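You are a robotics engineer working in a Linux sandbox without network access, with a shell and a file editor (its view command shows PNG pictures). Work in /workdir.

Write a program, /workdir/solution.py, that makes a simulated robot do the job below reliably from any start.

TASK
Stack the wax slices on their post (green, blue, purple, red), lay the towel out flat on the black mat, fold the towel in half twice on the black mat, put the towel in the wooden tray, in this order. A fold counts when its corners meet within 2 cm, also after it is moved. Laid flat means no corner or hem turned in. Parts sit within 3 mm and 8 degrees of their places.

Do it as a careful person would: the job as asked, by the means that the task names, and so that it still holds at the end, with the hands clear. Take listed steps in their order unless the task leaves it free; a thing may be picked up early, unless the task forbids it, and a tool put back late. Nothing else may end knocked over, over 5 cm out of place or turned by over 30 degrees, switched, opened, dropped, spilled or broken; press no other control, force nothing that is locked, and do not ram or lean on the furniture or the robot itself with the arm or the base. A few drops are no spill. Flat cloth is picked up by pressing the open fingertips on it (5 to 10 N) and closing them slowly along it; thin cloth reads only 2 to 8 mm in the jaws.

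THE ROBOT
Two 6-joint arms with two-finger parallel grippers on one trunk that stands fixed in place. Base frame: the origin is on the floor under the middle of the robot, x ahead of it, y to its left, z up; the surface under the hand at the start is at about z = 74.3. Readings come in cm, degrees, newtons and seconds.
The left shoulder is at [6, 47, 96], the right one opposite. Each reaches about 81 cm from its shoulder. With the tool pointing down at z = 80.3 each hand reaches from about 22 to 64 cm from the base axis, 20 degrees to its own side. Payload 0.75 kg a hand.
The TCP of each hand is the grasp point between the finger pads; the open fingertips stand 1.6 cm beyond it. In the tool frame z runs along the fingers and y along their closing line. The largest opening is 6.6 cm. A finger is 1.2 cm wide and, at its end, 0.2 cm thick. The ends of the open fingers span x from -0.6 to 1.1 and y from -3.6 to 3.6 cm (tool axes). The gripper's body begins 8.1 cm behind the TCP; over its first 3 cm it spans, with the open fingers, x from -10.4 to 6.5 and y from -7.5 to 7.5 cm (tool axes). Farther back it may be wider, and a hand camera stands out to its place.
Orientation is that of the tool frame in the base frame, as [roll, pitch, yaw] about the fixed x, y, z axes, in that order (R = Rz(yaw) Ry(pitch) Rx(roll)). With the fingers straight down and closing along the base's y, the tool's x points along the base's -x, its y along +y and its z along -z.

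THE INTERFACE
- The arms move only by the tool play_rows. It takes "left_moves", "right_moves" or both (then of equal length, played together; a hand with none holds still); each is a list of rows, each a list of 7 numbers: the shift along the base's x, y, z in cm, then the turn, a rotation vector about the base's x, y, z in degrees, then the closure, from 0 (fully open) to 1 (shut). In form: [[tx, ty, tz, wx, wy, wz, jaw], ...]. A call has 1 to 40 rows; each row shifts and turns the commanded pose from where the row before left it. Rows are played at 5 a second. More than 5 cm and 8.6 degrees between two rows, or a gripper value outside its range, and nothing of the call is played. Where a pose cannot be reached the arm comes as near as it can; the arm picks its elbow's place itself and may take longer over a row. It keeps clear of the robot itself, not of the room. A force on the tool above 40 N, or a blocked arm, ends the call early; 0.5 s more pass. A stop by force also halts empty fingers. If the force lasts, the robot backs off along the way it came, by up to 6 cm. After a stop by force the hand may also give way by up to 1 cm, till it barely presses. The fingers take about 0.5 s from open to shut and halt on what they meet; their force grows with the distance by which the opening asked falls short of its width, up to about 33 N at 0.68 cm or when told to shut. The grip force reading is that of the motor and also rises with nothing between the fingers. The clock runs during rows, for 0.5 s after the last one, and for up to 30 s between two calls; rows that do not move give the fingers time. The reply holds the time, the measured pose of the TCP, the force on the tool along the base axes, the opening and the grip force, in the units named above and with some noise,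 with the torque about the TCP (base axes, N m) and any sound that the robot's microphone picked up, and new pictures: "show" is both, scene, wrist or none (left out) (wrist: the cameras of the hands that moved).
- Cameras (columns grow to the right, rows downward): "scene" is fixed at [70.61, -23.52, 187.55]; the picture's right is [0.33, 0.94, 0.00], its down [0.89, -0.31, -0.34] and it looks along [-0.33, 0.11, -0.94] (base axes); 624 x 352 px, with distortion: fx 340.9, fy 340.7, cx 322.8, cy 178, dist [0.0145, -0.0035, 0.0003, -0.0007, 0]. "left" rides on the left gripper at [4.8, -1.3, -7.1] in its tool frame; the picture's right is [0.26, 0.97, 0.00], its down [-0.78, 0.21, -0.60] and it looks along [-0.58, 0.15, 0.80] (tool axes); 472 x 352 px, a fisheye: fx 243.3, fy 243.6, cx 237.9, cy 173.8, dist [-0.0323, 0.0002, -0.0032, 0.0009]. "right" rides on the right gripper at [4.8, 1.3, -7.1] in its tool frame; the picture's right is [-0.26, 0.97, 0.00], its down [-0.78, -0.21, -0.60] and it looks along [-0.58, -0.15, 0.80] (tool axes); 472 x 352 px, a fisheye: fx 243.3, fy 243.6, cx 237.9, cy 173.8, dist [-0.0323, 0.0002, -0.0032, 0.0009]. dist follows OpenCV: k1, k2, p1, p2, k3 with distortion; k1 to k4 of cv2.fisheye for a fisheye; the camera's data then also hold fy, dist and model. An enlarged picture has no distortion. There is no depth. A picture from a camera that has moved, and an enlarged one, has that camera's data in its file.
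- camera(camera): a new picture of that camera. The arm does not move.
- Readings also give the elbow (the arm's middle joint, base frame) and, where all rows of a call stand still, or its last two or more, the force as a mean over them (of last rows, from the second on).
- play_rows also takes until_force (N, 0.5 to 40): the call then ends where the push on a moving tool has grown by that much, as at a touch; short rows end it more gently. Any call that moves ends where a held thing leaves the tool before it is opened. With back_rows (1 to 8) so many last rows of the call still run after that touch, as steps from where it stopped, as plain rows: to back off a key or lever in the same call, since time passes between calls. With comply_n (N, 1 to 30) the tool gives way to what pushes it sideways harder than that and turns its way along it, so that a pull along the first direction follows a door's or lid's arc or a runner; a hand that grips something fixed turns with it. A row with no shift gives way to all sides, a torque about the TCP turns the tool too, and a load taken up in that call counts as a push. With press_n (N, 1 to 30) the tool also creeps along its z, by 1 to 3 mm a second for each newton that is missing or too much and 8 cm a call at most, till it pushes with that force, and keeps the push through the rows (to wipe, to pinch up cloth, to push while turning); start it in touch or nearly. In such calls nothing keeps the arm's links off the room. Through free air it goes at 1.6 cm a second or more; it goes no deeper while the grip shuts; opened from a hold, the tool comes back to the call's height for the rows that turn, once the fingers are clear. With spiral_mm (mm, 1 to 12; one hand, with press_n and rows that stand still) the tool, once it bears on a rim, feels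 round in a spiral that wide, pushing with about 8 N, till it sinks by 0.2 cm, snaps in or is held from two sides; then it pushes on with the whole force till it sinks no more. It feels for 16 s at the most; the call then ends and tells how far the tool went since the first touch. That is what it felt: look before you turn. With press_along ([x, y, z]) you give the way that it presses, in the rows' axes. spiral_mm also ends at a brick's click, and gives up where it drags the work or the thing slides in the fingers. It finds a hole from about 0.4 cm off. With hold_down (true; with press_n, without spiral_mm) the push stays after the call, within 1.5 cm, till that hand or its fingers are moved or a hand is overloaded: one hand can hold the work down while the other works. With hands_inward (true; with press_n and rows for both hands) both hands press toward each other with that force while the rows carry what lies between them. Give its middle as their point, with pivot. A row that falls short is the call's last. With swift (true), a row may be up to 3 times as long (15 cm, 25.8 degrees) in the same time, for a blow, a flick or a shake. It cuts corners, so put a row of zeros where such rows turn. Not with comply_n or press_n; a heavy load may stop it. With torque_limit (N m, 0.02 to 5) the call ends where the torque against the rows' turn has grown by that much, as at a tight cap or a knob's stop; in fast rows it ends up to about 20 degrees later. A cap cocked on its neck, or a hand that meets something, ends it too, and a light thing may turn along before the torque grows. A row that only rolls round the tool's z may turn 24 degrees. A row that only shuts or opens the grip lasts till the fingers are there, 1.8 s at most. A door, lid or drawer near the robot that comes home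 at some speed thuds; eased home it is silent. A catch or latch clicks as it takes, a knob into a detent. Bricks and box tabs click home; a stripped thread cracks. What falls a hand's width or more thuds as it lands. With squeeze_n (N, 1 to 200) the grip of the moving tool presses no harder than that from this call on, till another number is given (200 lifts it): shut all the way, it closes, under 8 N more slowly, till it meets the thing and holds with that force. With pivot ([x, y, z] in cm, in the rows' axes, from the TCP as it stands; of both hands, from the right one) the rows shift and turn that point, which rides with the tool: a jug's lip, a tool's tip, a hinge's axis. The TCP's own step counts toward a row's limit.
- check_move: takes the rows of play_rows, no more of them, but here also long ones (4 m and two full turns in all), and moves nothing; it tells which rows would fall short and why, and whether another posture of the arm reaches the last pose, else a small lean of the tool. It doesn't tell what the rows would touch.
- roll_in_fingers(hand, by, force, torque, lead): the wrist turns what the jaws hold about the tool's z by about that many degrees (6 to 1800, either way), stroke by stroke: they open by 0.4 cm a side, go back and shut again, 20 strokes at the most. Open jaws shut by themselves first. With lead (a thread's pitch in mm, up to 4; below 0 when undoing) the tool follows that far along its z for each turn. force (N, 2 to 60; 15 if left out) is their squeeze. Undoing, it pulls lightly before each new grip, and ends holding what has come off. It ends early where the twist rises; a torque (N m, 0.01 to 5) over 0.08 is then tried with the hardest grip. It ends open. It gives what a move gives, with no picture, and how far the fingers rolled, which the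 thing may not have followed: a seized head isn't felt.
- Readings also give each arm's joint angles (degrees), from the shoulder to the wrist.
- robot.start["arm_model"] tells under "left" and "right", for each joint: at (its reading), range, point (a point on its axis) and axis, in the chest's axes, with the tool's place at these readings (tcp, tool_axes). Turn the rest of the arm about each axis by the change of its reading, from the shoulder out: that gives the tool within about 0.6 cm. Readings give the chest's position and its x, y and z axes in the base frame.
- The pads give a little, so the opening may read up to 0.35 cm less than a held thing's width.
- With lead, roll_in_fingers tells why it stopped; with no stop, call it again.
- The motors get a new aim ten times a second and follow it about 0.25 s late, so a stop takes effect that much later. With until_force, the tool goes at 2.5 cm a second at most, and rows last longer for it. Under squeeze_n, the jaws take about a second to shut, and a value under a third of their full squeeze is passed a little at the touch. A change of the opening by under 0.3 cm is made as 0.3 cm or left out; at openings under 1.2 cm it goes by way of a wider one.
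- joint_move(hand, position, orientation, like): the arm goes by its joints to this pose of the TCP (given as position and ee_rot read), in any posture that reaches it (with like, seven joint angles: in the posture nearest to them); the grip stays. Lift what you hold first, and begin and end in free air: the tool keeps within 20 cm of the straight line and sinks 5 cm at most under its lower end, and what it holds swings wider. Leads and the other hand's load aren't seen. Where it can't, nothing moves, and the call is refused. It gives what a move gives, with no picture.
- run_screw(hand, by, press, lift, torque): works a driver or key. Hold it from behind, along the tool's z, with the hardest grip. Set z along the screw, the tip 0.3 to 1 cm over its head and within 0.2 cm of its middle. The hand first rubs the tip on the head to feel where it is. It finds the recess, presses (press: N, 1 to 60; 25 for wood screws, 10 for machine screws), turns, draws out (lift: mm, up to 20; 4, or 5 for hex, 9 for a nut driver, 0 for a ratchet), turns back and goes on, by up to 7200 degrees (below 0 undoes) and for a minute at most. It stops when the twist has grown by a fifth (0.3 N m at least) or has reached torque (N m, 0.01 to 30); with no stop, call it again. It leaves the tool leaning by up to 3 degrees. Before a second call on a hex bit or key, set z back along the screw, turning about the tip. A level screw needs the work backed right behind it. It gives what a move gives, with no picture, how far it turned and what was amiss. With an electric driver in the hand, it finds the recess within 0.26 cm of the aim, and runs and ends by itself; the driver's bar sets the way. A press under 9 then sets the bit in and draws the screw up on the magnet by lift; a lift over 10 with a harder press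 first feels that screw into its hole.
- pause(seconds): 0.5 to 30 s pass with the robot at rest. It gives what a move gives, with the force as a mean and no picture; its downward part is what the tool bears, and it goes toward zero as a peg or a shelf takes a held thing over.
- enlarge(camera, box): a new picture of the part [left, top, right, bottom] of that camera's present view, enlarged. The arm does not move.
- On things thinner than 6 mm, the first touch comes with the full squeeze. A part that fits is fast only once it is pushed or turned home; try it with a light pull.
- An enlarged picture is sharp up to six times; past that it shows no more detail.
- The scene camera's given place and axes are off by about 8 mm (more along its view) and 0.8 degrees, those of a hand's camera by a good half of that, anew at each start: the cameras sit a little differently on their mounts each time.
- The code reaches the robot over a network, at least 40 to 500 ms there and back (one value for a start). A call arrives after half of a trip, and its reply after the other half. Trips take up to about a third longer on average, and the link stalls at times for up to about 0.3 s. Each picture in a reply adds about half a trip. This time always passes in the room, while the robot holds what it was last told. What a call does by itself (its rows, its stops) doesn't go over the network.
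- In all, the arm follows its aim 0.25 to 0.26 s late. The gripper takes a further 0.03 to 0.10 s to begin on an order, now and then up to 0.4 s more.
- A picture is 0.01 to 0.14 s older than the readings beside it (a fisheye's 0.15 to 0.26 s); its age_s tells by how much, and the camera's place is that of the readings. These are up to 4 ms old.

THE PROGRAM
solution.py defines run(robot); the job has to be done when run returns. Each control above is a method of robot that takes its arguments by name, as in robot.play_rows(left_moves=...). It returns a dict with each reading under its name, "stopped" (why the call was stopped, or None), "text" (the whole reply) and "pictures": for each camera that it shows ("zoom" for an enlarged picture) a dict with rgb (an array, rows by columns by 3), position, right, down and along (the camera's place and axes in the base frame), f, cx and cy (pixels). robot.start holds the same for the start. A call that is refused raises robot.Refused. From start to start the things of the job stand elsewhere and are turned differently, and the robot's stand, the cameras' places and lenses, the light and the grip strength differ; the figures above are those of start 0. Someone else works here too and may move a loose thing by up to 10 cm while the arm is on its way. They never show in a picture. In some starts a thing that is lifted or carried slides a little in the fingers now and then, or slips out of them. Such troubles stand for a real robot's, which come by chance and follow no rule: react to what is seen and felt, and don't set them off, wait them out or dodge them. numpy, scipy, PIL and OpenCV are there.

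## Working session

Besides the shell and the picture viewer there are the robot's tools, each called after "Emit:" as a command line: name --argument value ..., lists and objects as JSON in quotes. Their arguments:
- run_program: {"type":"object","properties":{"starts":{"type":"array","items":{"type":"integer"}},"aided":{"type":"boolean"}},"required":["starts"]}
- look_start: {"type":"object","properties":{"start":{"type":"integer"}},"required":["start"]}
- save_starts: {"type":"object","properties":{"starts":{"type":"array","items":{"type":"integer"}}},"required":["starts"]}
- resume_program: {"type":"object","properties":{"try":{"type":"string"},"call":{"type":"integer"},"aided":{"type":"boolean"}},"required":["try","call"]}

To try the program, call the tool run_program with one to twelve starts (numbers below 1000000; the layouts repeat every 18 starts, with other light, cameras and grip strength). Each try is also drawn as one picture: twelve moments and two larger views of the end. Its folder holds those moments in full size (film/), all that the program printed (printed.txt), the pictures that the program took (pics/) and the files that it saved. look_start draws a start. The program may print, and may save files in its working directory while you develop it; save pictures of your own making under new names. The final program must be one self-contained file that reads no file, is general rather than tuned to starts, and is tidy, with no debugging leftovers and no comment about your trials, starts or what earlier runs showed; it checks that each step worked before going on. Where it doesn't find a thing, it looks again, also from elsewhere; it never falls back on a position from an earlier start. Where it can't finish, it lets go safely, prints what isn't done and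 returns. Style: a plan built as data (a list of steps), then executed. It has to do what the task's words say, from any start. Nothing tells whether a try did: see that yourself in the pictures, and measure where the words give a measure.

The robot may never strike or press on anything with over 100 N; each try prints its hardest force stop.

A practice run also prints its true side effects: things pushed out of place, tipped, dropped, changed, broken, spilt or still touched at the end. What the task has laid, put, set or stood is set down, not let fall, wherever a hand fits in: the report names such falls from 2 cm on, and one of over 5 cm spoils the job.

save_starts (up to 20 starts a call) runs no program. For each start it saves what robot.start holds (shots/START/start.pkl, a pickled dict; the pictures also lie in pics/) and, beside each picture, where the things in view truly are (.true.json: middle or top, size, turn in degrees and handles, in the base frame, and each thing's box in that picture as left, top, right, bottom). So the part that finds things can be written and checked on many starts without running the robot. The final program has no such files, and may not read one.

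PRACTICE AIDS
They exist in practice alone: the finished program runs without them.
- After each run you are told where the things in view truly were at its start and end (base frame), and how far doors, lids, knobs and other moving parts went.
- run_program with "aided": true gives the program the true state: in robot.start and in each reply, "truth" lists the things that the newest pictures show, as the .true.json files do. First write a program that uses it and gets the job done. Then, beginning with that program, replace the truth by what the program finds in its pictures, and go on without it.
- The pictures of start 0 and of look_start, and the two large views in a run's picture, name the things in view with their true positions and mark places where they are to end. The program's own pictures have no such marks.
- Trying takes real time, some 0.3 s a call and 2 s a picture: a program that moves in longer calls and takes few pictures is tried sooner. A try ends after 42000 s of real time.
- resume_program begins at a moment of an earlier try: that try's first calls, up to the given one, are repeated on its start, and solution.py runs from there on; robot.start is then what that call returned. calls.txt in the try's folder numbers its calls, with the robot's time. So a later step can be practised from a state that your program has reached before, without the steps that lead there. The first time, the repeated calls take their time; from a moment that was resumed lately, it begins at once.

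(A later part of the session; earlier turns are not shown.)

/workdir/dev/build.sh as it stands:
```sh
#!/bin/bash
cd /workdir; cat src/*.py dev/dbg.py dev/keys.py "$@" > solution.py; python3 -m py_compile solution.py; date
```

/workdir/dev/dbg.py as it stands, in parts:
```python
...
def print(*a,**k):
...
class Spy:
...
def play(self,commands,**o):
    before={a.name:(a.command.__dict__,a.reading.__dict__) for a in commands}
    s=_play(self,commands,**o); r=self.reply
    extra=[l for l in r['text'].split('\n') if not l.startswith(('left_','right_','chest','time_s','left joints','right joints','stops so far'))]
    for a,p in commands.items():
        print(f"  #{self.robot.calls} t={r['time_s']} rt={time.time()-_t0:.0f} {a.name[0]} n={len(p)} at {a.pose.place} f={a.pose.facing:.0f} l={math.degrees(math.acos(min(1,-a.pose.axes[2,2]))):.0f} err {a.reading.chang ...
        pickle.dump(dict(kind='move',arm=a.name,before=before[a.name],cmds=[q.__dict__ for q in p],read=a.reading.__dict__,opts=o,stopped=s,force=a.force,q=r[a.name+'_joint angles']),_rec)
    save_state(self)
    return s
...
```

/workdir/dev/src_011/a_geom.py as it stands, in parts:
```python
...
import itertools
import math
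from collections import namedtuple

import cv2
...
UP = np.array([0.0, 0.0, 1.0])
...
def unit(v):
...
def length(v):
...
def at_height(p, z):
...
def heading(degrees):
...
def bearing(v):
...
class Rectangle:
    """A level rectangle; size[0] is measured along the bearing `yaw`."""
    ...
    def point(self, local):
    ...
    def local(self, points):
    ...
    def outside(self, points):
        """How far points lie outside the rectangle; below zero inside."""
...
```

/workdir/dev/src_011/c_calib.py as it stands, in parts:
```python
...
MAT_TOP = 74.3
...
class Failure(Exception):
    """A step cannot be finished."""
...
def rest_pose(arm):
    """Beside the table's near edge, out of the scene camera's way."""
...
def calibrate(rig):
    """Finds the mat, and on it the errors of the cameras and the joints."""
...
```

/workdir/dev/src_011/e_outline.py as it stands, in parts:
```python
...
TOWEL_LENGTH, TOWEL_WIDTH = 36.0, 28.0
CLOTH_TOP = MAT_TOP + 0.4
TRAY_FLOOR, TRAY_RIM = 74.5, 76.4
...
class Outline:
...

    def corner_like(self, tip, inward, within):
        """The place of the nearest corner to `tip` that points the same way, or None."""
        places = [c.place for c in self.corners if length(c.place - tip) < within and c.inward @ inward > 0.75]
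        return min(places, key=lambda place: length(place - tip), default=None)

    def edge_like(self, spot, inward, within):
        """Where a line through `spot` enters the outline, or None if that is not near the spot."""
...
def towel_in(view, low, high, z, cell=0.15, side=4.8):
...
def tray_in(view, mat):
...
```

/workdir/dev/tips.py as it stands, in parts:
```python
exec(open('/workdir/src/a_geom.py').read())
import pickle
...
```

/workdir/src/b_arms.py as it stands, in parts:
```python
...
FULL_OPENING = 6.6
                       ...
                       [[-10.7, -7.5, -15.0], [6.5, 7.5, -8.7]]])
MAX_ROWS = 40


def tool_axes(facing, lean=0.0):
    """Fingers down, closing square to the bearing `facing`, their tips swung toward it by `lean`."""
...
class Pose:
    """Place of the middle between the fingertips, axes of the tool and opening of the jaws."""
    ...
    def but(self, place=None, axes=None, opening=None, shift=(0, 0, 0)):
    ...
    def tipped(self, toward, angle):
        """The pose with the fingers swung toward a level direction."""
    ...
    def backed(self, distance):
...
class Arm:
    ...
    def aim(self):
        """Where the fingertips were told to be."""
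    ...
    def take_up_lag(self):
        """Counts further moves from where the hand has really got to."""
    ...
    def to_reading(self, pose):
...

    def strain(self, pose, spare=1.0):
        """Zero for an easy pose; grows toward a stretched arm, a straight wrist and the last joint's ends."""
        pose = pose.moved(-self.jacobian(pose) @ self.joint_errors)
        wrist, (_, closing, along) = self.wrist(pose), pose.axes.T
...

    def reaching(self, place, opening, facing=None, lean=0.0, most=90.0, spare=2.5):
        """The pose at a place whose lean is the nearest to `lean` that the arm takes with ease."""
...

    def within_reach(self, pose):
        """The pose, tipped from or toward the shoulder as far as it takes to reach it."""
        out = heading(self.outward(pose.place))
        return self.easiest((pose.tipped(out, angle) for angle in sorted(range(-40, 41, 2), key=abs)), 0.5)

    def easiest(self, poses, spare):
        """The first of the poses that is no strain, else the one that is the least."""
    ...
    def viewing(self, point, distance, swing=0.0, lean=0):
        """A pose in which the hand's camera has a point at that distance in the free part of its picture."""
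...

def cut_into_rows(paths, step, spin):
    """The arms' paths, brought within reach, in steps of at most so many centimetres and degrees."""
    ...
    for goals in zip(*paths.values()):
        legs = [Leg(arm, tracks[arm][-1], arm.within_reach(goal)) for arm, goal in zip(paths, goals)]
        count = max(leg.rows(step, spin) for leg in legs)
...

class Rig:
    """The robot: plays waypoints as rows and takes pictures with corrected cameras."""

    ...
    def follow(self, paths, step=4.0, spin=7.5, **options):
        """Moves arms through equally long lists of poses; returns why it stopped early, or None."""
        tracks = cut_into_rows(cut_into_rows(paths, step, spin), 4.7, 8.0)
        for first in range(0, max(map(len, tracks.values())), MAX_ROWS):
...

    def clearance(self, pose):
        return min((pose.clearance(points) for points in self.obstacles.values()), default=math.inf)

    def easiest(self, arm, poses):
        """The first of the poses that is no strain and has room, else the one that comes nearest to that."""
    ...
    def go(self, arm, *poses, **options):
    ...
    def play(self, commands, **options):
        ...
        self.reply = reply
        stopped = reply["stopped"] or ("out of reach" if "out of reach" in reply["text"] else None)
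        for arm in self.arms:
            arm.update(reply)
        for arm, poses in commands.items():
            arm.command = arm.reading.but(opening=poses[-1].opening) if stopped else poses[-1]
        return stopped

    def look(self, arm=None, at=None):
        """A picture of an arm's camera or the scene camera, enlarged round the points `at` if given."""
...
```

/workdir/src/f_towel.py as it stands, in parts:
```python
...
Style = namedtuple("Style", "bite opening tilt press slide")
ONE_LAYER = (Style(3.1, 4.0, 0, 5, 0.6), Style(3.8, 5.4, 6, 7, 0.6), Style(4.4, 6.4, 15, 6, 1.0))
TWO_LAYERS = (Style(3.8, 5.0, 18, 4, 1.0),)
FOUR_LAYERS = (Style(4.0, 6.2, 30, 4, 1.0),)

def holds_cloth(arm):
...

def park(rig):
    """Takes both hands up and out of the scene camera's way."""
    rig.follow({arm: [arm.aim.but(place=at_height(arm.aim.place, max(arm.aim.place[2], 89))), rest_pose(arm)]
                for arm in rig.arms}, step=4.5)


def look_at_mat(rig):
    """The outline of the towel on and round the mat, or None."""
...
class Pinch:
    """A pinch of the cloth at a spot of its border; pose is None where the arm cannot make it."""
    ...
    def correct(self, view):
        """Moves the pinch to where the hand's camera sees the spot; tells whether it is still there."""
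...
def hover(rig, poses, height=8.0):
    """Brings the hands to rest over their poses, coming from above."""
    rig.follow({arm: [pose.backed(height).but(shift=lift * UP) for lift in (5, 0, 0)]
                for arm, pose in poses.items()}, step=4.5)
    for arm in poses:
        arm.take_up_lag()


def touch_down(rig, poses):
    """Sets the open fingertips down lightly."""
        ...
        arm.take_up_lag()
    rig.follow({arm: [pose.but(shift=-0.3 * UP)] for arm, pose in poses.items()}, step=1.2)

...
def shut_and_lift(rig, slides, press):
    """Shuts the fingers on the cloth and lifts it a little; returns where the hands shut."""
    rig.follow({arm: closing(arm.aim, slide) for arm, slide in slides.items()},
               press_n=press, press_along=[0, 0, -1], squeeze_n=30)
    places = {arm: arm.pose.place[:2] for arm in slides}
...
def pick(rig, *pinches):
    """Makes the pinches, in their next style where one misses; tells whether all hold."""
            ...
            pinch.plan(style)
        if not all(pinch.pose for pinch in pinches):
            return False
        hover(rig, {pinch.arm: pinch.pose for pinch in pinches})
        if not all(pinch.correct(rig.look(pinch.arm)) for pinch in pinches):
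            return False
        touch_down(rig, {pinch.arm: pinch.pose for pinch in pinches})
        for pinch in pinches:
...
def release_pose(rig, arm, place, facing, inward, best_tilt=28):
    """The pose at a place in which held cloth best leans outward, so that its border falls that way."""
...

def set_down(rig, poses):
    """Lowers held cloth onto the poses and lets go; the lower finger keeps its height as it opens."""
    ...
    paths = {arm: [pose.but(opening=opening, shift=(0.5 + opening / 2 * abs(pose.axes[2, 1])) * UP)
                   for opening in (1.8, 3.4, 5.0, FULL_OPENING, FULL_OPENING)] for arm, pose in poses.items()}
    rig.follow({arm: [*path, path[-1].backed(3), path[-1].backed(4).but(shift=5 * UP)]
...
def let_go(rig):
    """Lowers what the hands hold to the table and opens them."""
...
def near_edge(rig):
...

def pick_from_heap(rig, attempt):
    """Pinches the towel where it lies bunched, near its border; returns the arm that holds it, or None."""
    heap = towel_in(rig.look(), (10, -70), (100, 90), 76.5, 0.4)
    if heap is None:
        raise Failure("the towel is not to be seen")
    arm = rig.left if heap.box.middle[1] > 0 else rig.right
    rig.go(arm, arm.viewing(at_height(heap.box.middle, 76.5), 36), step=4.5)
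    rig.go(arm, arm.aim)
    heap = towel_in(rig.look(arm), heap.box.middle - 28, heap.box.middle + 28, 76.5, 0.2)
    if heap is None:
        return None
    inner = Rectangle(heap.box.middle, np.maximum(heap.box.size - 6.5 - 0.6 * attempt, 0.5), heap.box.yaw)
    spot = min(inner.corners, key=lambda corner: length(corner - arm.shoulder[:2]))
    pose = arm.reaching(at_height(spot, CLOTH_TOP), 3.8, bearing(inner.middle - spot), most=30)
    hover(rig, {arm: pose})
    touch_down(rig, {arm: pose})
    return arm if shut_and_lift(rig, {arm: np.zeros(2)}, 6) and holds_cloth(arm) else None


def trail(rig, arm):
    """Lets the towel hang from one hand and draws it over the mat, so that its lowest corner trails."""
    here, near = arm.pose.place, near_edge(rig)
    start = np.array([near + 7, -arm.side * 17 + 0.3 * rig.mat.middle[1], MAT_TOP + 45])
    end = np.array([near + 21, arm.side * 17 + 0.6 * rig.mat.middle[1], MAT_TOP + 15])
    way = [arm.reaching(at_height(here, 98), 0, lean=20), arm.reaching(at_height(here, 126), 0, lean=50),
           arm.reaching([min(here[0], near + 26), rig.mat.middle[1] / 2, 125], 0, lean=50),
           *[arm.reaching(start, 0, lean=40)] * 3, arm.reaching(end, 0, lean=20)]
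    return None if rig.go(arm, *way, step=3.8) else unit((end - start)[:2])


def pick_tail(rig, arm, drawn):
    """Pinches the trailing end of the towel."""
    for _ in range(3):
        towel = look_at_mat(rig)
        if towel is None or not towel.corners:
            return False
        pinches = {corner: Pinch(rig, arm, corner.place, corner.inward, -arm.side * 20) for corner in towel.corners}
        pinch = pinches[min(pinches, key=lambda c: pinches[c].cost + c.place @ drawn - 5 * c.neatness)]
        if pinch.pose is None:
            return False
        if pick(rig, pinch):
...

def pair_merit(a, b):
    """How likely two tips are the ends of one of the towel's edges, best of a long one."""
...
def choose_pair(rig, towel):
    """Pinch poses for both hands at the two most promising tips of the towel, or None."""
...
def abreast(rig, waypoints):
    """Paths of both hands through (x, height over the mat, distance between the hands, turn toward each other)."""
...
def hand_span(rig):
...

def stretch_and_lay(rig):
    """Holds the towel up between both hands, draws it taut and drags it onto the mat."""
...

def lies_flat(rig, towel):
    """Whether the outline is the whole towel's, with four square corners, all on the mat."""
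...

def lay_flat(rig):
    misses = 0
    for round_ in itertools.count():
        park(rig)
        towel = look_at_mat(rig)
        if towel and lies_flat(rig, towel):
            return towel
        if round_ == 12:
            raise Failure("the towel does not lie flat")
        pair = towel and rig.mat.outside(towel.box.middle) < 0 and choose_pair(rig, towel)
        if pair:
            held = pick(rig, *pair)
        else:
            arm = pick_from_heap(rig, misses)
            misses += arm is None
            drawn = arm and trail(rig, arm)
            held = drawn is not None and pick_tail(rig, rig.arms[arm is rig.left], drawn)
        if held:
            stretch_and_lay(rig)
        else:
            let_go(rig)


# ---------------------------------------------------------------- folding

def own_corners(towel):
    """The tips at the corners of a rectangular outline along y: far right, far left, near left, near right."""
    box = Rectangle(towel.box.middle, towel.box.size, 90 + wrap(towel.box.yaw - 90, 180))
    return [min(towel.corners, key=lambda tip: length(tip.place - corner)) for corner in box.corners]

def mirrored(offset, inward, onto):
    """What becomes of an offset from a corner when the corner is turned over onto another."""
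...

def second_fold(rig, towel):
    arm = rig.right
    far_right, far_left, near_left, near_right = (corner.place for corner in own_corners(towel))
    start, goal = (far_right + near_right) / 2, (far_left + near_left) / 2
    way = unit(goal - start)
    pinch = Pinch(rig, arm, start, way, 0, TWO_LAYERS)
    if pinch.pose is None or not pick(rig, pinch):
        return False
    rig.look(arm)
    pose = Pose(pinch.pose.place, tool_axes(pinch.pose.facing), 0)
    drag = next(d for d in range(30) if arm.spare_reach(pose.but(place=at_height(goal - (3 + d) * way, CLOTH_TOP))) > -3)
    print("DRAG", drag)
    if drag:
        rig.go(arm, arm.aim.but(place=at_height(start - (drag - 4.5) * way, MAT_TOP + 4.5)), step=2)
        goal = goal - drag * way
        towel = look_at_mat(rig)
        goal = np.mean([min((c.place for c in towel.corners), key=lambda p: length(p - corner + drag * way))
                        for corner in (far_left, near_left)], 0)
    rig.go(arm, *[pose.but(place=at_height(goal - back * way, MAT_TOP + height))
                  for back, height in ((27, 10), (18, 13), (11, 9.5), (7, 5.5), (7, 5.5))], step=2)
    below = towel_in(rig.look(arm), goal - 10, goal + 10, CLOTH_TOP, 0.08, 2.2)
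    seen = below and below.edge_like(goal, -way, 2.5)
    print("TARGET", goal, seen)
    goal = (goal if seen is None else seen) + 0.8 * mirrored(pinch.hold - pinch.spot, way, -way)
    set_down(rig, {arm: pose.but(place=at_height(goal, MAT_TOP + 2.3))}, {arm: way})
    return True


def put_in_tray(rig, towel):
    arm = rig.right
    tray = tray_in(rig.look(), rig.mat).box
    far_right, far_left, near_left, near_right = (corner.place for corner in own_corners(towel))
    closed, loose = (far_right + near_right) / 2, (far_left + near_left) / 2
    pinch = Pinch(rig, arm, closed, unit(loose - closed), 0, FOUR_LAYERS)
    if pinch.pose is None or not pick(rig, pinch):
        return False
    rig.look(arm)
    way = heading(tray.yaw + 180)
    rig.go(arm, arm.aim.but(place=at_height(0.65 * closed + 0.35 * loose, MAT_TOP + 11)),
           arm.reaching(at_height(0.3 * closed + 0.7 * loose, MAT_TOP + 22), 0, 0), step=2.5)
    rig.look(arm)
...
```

View /workdir/dev/m.png

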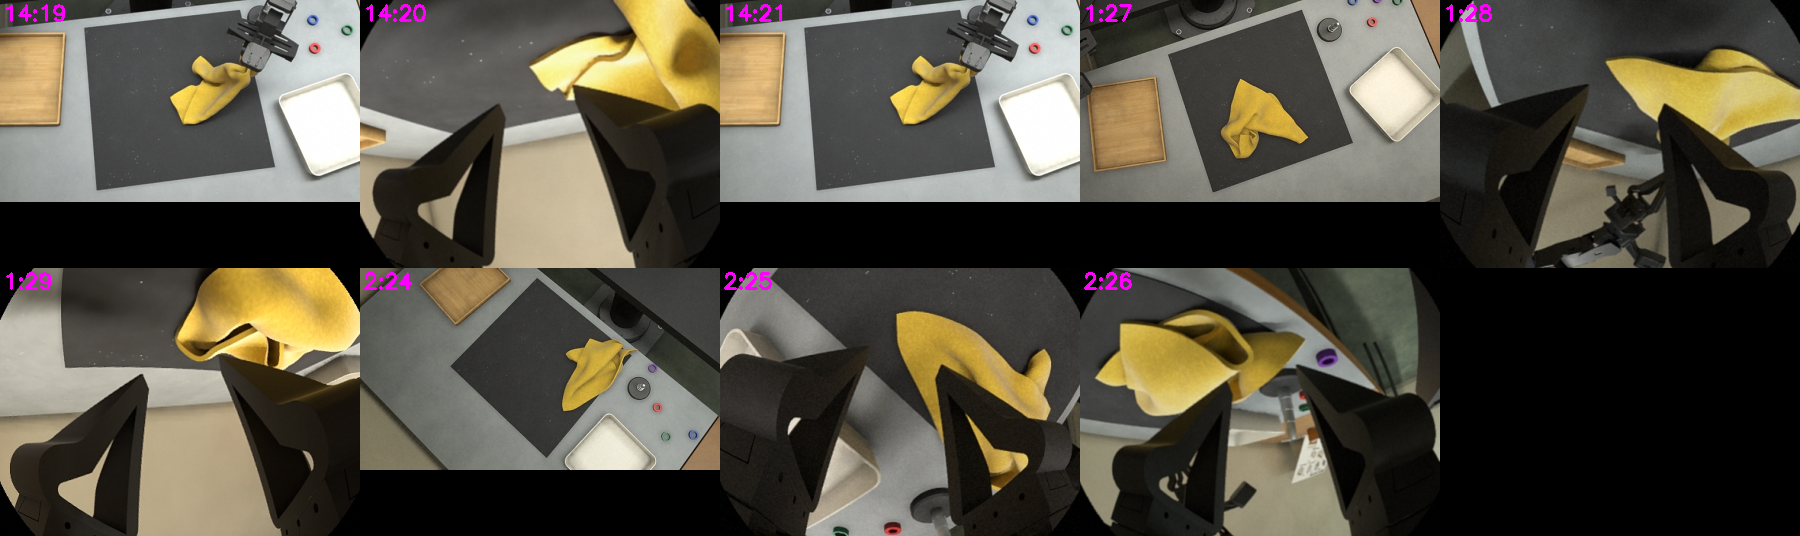

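```bash
cd /workdir; python3 - <<'E'
p='src/a_geom.py'; s=open(p).read()
s=s.replace("import math\n","import math\nimport re\n")
open(p,'w').write(s)
p='src/b_arms.py'; s=open(p).read()
s=s.replace("def strain(self, pose, spare=1.0):","def strain(self, pose, spare=SPARE_REACH):").replace("MAX_ROWS = 40\n","MAX_ROWS = 40\nSPARE_REACH = 1.5\n")
s=s.replace("def within_reach(self, pose):","def within_reach(self, pose, spare):").replace("key=abs)), 0.5)","key=abs)), spare)")
s=s.replace("def cut_into_rows(paths, step, spin):","def cut_into_rows(paths, step, spin, spare):").replace("arm.within_reach(goal))","arm.within_reach(goal, spare))")
old=s[s.index('        tracks = cut_into_rows(cut'):s.index('    def clearance(self, pose):\n        return min(')]
new='''        spare = SPARE_REACH
        paths = cut_into_rows(paths, step, spin, spare)
        while any(paths.values()):
            paths = cut_into_rows(paths, 4.7, 8.0, spare)
            reply = self.play({arm: [arm.to_reading(pose) for pose in path[:MAX_ROWS]]
                               for arm, path in paths.items()}, **options)
            short_row = fell_short(reply)
            spare += 1.5 * bool(short_row)
            if reply["stopped"] or spare > 5:
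                return reply["stopped"] or "out of reach"
            paths = {arm: path[short_row:] or path[-1:] if short_row else path[MAX_ROWS:]
                     for arm, path in paths.items()}
        return None

'''
s=s.replace(old,new)
s=s.replace('''        stopped = reply["stopped"] or ("out of reach" if "out of reach" in reply["text"] else None)
''','''        stopped = reply["stopped"] or fell_short(reply)
''').replace('''if stopped else poses[-1]
        return stopped
''','''if stopped else poses[-1]
        return reply
''')
s=s.replace('''class Rig:
''','''def fell_short(reply):
    """The number of the row at which a move ended out of reach, or 0."""
    found = re.search(r"out of reach.*?row (\\d+)", reply["text"])
    return int(found[1]) if found else 0


class Rig:
''')
open(p,'w').write(s)
p='dev/dbg.py'; s=open(p).read()
s=s.replace("stopped=s,","stopped=s['stopped'],")
open(p,'w').write(s)

p='src/f_towel.py'; s=open(p).read()
s=s.replace('''ONE_LAYER = (Style(3.1, 4.0, 0, 5, 0.6), Style(3.8, 5.4, 6, 7, 0.6), Style(4.4, 6.4, 15, 6, 1.0))
TWO_LAYERS = (Style(3.8, 5.0, 18, 4, 1.0),)
FOUR_LAYERS = (Style(4.0, 6.2, 30, 4, 1.0),)''','''ONE_LAYER = (Style(2.9, 4.0, 5, 8, 0.9), Style(3.6, 5.2, 10, 10, 0.9), Style(4.8, 6.4, 5, 8, 0.5))
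TWO_LAYERS = (Style(2.8, 4.0, 12, 8, 1.0), Style(3.0, 4.6, 12, 10, 1.0))
FOUR_LAYERS = (Style(4.0, 6.2, 30, 4, 1.0), Style(4.6, 6.6, 24, 7, 1.0))''')
s=s.replace("squeeze_n=30)","squeeze_n=200)")
s=s.replace('''    """Brings the hands to rest over their poses, coming from above."""
    rig.follow({arm: [pose.backed(height).but(shift=lift * UP) for lift in (5, 0, 0)]
                for arm, pose in poses.items()}, step=4.5)
    for arm in poses:
        arm.take_up_lag()
''','''    """Brings the hands to rest over their poses, coming from above; tells whether they got there."""
    stopped = rig.follow({arm: [pose.backed(height).but(shift=lift * UP) for lift in (5, 0, 0)]
                          for arm, pose in poses.items()}, step=4.5)
    for arm in poses:
        arm.take_up_lag()
    return not stopped
''')
s=s.replace('''        if not all(pinch.pose for pinch in pinches):
            return False
        hover(rig, {pinch.arm: pinch.pose for pinch in pinches})
        if not all(pinch.correct(rig.look(pinch.arm)) for pinch in pinches):
            return False
''','''        if not (all(pinch.pose for pinch in pinches) and hover(rig, {pinch.arm: pinch.pose for pinch in pinches})
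                and all(pinch.correct(rig.look(pinch.arm)) for pinch in pinches)):
            return False
''')
s=s.replace("pose.but(shift=-0.3 * UP)","pose.but(shift=-0.5 * UP)")
old=s[s.index('def pick_from_heap('):s.index('def pair_merit(')]
new='''def pick_from_heap(rig, attempt):
    """Pinches the towel with one hand where it lies bunched, near its border."""
    heap = towel_in(rig.look(), (10, -70), (100, 90), 76.5, 0.4)
    if heap is None:
        raise Failure("the towel is not to be seen")
    arm = rig.left if heap.box.middle[1] > 0 else rig.right
    rig.go(arm, *[arm.viewing(at_height(heap.box.middle, 76.5), 36)] * 4, step=4.5)
    heap = towel_in(rig.look(arm), heap.box.middle - 28, heap.box.middle + 28, 76.5, 0.2)
    if heap is None:
        return
    inner = Rectangle(heap.box.middle, np.maximum(heap.box.size - 6.5 - 1.5 * (attempt % 4), 0.5), heap.box.yaw)
    wish = min(inner.corners, key=lambda corner: length(corner - arm.shoulder[:2]))
    spots = sorted((wish + step for step in itertools.product(range(-16, 17), repeat=2)),
                   key=lambda spot: length(spot - wish) + 10 * max(2.6 - heap.depth(spot), 0))
    pose = rig.easiest(arm, (arm.reaching(at_height(spot, CLOTH_TOP), 3.8, bearing(inner.middle - wish), most=30)
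                             for spot in spots[:150]))
    if hover(rig, {arm: pose}):
        touch_down(rig, {arm: pose})
        shut_and_lift(rig, {arm: np.zeros(2)}, 7)


def trail(rig, arm):
    """Lets the towel hang from one hand and draws it over the mat; returns the way it was drawn, or None."""
    here, near = arm.pose.place, near_edge(rig)
    start = np.array([near + 7, -arm.side * 17 + 0.3 * rig.mat.middle[1], MAT_TOP + 45])
    end = np.array([near + 21, arm.side * 17 + 0.6 * rig.mat.middle[1], MAT_TOP + 15])
    way = [arm.reaching(at_height(here, max(here[2], 98)), 0, lean=20), arm.reaching(at_height(here, 126), 0, lean=50),
           arm.reaching([min(here[0], near + 26), rig.mat.middle[1] / 2, 125], 0, lean=50),
           *[arm.reaching(start, 0, lean=40)] * 3, arm.reaching(end, 0, lean=20)]
    return None if rig.go(arm, *way, step=3.8) else unit((end - start)[:2])


def pick_tail(rig, holder, arm):
    """Pinches the end of the towel that trails behind the holding hand; tells whether both hands hold."""
    park(rig, [arm])
    drawn = trail(rig, holder)
    towel = drawn is not None and look_at_mat(rig)
    if not towel or not towel.corners:
        return False
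    pinches = {corner: Pinch(rig, arm, corner.place, corner.inward, -arm.side * 20) for corner in towel.corners}
    tail = min(pinches, key=lambda corner: pinches[corner].cost + corner.place @ drawn - 5 * corner.neatness)
    return pick(rig, pinches[tail]) and holds_cloth(holder)


'''
s=s.replace(old,new)
s=s.replace('''def park(rig):
    """Takes both hands up and out of the scene camera's way."""
    rig.follow({arm: [arm.aim.but(place=at_height(arm.aim.place, max(arm.aim.place[2], 89))), rest_pose(arm)]
                for arm in rig.arms}, step=4.5)
''','''def park(rig, arms=None):
    """Takes the hands up and out of the scene camera's way."""
    rig.follow({arm: [arm.aim.but(place=at_height(arm.aim.place, max(arm.aim.place[2], 89))), rest_pose(arm)]
                for arm in arms or rig.arms if length(arm.aim.place - rest_pose(arm).place) > 2}, step=4.5)
''')
old=s[s.index('def stretch_and_lay('):s.index('def lies_flat(')]
new='''def stretch(rig):
    """Holds the towel up between both hands and draws it taut; tells whether they hold it well apart."""
    near, span = near_edge(rig), max(hand_span(rig) - 4, 17)
    x = np.clip((rig.left.pose.place[0] + rig.right.pose.place[0]) / 2, near + 6, near + 18)
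    paths = abreast(rig, [(x, 30, span - 1, 80), (near + 5, 35, span - 1, 80), (near + 5, 35, span + 1, 80)])
    if rig.follow({arm: [arm.aim.but(shift=5 * UP), *path] for arm, path in paths.items()}):
        return False
    rig.follow(abreast(rig, [(near + 5, 35, 43, 80)]), step=0.5, until_force=6)
    print("TAUT", hand_span(rig))
    return all(map(holds_cloth, rig.arms)) and hand_span(rig) > TOWEL_WIDTH + 0.5


def lay(rig):
    """Drags the towel that hangs between the hands over the table's edge onto the mat."""
    near, span = near_edge(rig), min(hand_span(rig) - 0.5, 37)
    end = near + TOWEL_WIDTH + 1.2
    if not rig.follow(abreast(rig, [(near - 6, 31, span, 80), (near - 6, 28, span, 80), (near + 7, 19, span, 75),
                                    (end - 7, 7, span, 55), (end - 1.5, 3, span, 45)]), step=3):
        set_down(rig, {arm: release_pose(rig, arm, pose.place, pose.facing, heading(-arm.side * 135))
                       for arm, (pose,) in abreast(rig, [(end, 1.1, span, 45)]).items()})


'''
s=s.replace(old,new)
old=s[s.index('def lay_flat('):s.index('# ---------------------------------------------------------------- folding')]
new='''def lay_flat(rig):
    """Takes the towel up by ever better tips and lays it down again till it lies flat."""
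    better, pair_missed, heap_picks = rig.left, False, itertools.count()
    for _ in range(36):
        holding = [arm for arm in rig.arms if holds_cloth(arm)]
        if len(holding) == 2:
            if stretch(rig):
                lay(rig)
            elif all(map(holds_cloth, rig.arms)):
                other = rig.other(better)
                rig.go(other, *[other.aim.but(opening=FULL_OPENING)] * 3)
        elif holding:
            better = rig.other(holding[0])
            if not pick_tail(rig, holding[0], better):
                let_go(rig)
        else:
            park(rig)
            towel = look_at_mat(rig)
            if towel and lies_flat(rig, towel):
                return towel
            spread = towel and towel.area > 400 and rig.mat.outside(towel.box.middle) < 0
            pair = spread and not pair_missed and choose_pair(rig, towel)
            pair_missed = pair and not pick(rig, *pair)
            if not pair:
                pick_from_heap(rig, next(heap_picks))
    raise Failure("the towel does not lie flat")


'''
s=s.replace(old,new)
s=s[:s.index('def second_fold(')]+'''def second_fold(rig, towel):
    """Takes both layers of the strip's right end by their middle and lays them on its left end."""
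    arm = rig.right
    far_right, far_left, near_left, near_right = (corner.place for corner in own_corners(towel))
    start, goal = (far_right + near_right) / 2, (far_left + near_left) / 2
    way = unit(goal - start)
    pinch = Pinch(rig, arm, start, way, 0, TWO_LAYERS, at_corner=False)
    if not pick(rig, pinch):
        return False
    rig.look(arm)
    if not 0.35 < arm.reading.opening < 0.56:
        set_down(rig, {arm: release_pose(rig, arm, at_height(pinch.hold - 0.5 * way, MAT_TOP + 1.3), pinch.pose.facing, way)})
        return False
    upright = Pose(pinch.pose.place, tool_axes(pinch.pose.facing, 8), 0)
    drag = next(d for d in range(30) if not arm.strain(upright.but(place=at_height(goal - (2 + d) * way, MAT_TOP + 2.3))))
    print("DRAG", drag)
    if drag:
        rig.go(arm, arm.aim.but(place=at_height(start - (drag - 4.5) * way, MAT_TOP + 5.5)), step=2)
        towel = look_at_mat(rig)
        goal = np.mean([min((c.place for c in towel.corners), key=lambda p: length(p - corner + drag * way))
                        for corner in (far_left, near_left)], 0)
    rig.go(arm, *[upright.but(place=at_height(goal - back * way, MAT_TOP + height))
                  for back, height in ((27, 9.5), (18, 12), (11, 9), (7, 5.5), (7, 5.5))], step=2)
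    below = towel_in(rig.look(arm), goal - 10, goal + 10, CLOTH_TOP, 0.08, 2.2)
    seen = below and below.edge_like(goal, -way, 2.5)
    print("TARGET", goal, seen)
    goal = (goal if seen is None else seen) + 0.8 * mirrored(pinch.hold - pinch.spot, way, -way)
    set_down(rig, {arm: release_pose(rig, arm, at_height(goal, MAT_TOP + 2.3), pinch.pose.facing, -way, 14)})
    return True


def put_in_tray(rig, towel):
    """Drags the folded towel by its closed end over the rim, so that its layers keep their places."""
    arm = rig.right
    tray = tray_in(rig.look(), rig.mat).box
    print("TRAY", tray.middle, tray.size, tray.yaw)
    rig.go(arm, *[arm.viewing(at_height(tray.middle, TRAY_RIM), 36)] * 4)
    tray = tray_in(rig.look(arm), rig.mat).box
    print("TRAY", tray.middle, tray.size, tray.yaw)
    far_right, far_left, near_left, near_right = (corner.place for corner in own_corners(towel))
    closed, loose = (far_right + near_right) / 2, (far_left + near_left) / 2
    pinch = Pinch(rig, arm, closed, unit(loose - closed), 0, FOUR_LAYERS, at_corner=False)
    if not pick(rig, pinch):
        return False
    rig.look(arm)
    way = heading(tray.yaw - 90)
    start = arm.pose.place[:2]
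    end = tray.point([np.clip(tray.local(start)[0], -2, 2), 0]) + 6.6 * way
    lead = length(end - start)
    guides = np.array([start, start - 0.15 * lead * pinch.along, end - 0.6 * lead * way, end])
    track = np.array([[(1 - t) ** 3, 3 * t * (1 - t) ** 2, 3 * t * t * (1 - t), t ** 3] for t in np.linspace(0, 1, 12)]) @ guides
    poses = [Pose(at_height(place, TRAY_RIM + 2.6), tool_axes(bearing(ahead) + 90), 0).tipped(-unit(ahead), pinch.style.tilt)
             for place, ahead in zip(track, np.gradient(track, axis=0))]
    rig.go(arm, *poses[1:7], step=1.8)
    rig.look(arm)
    rig.go(arm, *poses[7:], step=1.8)
    rig.look(arm)
    set_down(rig, {arm: poses[-1].but(place=at_height(end, TRAY_FLOOR + 1.6))}, 4.6)
    return True
'''
s=s.replace("def set_down(rig, poses):","def set_down(rig, poses, widest=FULL_OPENING):").replace("(1.8, 3.4, 5.0, FULL_OPENING, FULL_OPENING)","(*np.linspace(1.8, widest, 4), widest)")
open(p,'w').write(s)
p='src/b_arms.py'; s=open(p).read()
s=s.replace('''    def clearance(self, pose):
        return min(''','''    def other(self, arm):
        return self.arms[arm is self.left]

    def clearance(self, pose):
        return min(''')
open(p,'w').write(s)
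p='src/e_outline.py'; s=open(p).read()
s=s.replace('''    def corner_like(''','''    def depth(self, point):
        """How far a point lies inside the outline."""
        return cv2.pointPolygonTest(np.float32(self.points), tuple(map(float, point)), True)

    def corner_like(''')
open(p,'w').write(s)
E
cat > dev/e10.py <<'E'
def stacks():
    c=np.array(TRUTH['towel']['own_corners']); return c
def inspect(rig,spots):
    for swing,lean,d in ((-28,20,30),(28,20,30)):
        rig.follow({a:[a.viewing(at_height(p,75.3),d,swing,lean)]*3 for a,p in spots.items()},step=4.5)
        for a,p in spots.items(): rig.look(a,at=[at_height(p[:2]+[i,j],z) for i in (-6,6) for j in (-6,6) for z in (74.3,77)])
def cloth(rig):
    towel=lay_flat(rig)
    c=stacks(); order=np.argsort(c[:,0]); A,D=sorted(order[:2],key=lambda j:-c[j,1]); B,C=sorted(order[2:],key=lambda j:-c[j,1])
    print('ABCD',A,B,C,D)
    for step in (first_fold,second_fold,put_in_tray):
        print('STEP',step.__name__)
        for _ in range(3):
            if step(rig,towel): break
            let_go(rig); towel=look_at_mat(rig)
        else: return
        park(rig); towel=look_at_mat(rig) if step!=put_in_tray else rig.look(); c=stacks()
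        print('OFFSETS',step.__name__,'B-A',c[B]-c[A],'C-D',c[C]-c[D],'D-A',c[D]-c[A],'max %.1f'%max(length((p-q)[:2]) for p in c for q in c))
        inspect(rig,{rig.left:c[A],rig.right:c[D]} if step==first_fold else {(rig.left if c[A,1]>0 else rig.right):c[A]})
        park(rig)
def run(robot):
    robot=Spy(robot); rig=Rig(robot)
    calibrate(rig); print('mat')
    rig.obstacles['post']=np.array([at_height(TRUTH['stepped ring post']['centre'],z) for z in (76,78,80,82,83.5)])
    try: cloth(rig)
    except Failure as f: builtins.print(f); return
E
dev/build.sh dev/e10.py; python3 -W ignore dev/mock.py 0 3 7 11 16 2>&1 | tail -20; grep -A14 "STEP put_in" /tmp/mock/log.txt | cut -c1-100 | head -34; grep DRAG /tmp/mock/log.txt
```

```text
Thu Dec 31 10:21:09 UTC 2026
0 done 7 200.8
3 done 7 196.4
7 done 7 198.0
11 done 7 205.0
16 done 7 194.0
STEP put_in_tray
  #82 view 26 scene [[28.5, -16.2, 74.6], [28.5, -16.2, 74.6], [28.5, 1.8, 74.6], [28.5, 1.8, 74.6]]
TRAY [ 48.45 -46.01] [25.04 20.93] -8.12744140625
  #83 t=165.4 rt=2 r n=8 at [ 45.14 -47.35 102.82] f=1 l=0 err [ 0.  0.  0. -0. -0. -0.] F [-0.3 -1.
  #84 view 27 right [[28.5, -16.2, 74.6], [28.5, -16.2, 74.6], [28.5, 1.8, 74.6], [28.5, 1.8, 74.6]]
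TRAY [ 48.71 -46.08] [24.82 20.75] -8.03704833984375
  #85 t=168.4 rt=2 r n=11 at [ 35.52 -18.94  83.08] f=0 l=30 err [ 0.  0.  0. -0. -0. -0.] F [-0.3 -
  #86 view 28 right [[28.5, -16.2, 74.6], [28.5, -16.2, 74.6], [28.5, 1.8, 74.6], [28.5, 1.8, 74.6]]
CORRECT right [ 35.5  -16.26] [ 35.5  -16.26]
  #87 t=170.0 rt=2 r n=4 at [ 35.5  -14.94  77.95] f=0 l=30 err [ 0.  0.  0. -0. -0.  0.] F [-0.3 -1
  #88 t=171.2 rt=2 r n=2 at [ 35.5  -14.94  75.65] f=0 l=30 err [0. 0. 0. 0. 0. 0.] F [-0.3 -1.1 -0.
  #89 t=174.2 rt=2 r n=11 at [ 35.48 -12.26  74.1 ] f=0 l=30 err [0. 0. 0. 0. 0. 0.] F [-0.3 -1.1 -0
  #90 t=175.6 rt=2 r n=3 at [ 35.48 -12.26  78.6 ] f=0 l=30 err [0. 0. 0. 0. 0. 0.] F [-0.3 -1.1 -0.
HOLD 0 right [-0.02  4.  ] [-0.02  4.  ] 0.4
  #91 view 29 right [[28.5, -16.2, 74.6], [28.5, -16.2, 74.6], [28.5, 1.8, 74.6], [28.5, 1.8, 74.6]]
--
STEP put_in_tray
  #82 view 60 scene [[28.5, -19.0, 74.6], [28.5, -19.0, 74.6], [28.5, -1.0, 74.6], [28.5, -1.0, 74.6
TRAY [ 40.7  -48.42] [25.02 20.89] 14.035970687866211
  #83 t=163.8 rt=4 r n=6 at [ 37.4  -49.47 102.85] f=-2 l=0 err [ 0. -0.  0. -0. -0. -0.] F [-0.2  0
  #84 view 61 right [[28.5, -19.0, 74.6], [28.5, -19.0, 74.6], [28.5, -1.0, 74.6], [28.5, -1.0, 74.6
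TRAY [ 40.87 -48.47] [24.71 20.71] 14.03651237487793
  #85 t=166.6 rt=4 r n=10 at [ 35.49 -21.73  83.08] f=0 l=30 err [ 0. -0.  0. -0. -0. -0.] F [-0.2  
  #86 view 62 right [[28.5, -19.0, 74.6], [28.5, -19.0, 74.6], [28.5, -1.0, 74.6], [28.5, -1.0, 74.6
CORRECT right [ 35.47 -19.05] [ 35.47 -19.05]
  #87 t=168.2 rt=4 r n=4 at [ 35.47 -17.74  77.95] f=0 l=30 err [ 0.  0.  0. -0. -0. -0.] F [-0.2  0
  #88 t=169.4 rt=4 r n=2 at [ 35.47 -17.74  75.65] f=0 l=30 err [ 0.  0.  0. -0. -0. -0.] F [-0.2  0
  #89 t=172.4 rt=4 r n=11 at [ 35.45 -15.05  74.1 ] f=0 l=30 err [ 0.  0.  0. -0. -0. -0.] F [-0.2  
  #90 t=173.8 rt=4 r n=3 at [ 35.45 -15.05  78.6 ] f=0 l=30 err [ 0.  0.  0. -0. -0. -0.] F [-0.2  0
HOLD 0 right [-0.02  4.  ] [-0.02  4.  ] 0.4
  #91 view 63 right [[28.5, -19.0, 74.6], [28.5, -19.0, 74.6], [28.5, -1.0, 74.6], [28.5, -1.0, 74.6
--
STEP put_in_tray
  #82 view 94 scene [[28.5, -19.0, 74.6], [28.5, -19.0, 74.6], [28.5, -1.0, 74.6], [28.5, -1.0, 74.6
DRAG 4
DRAG 1
DRAG 1
DRAG 16
DRAG 0
```

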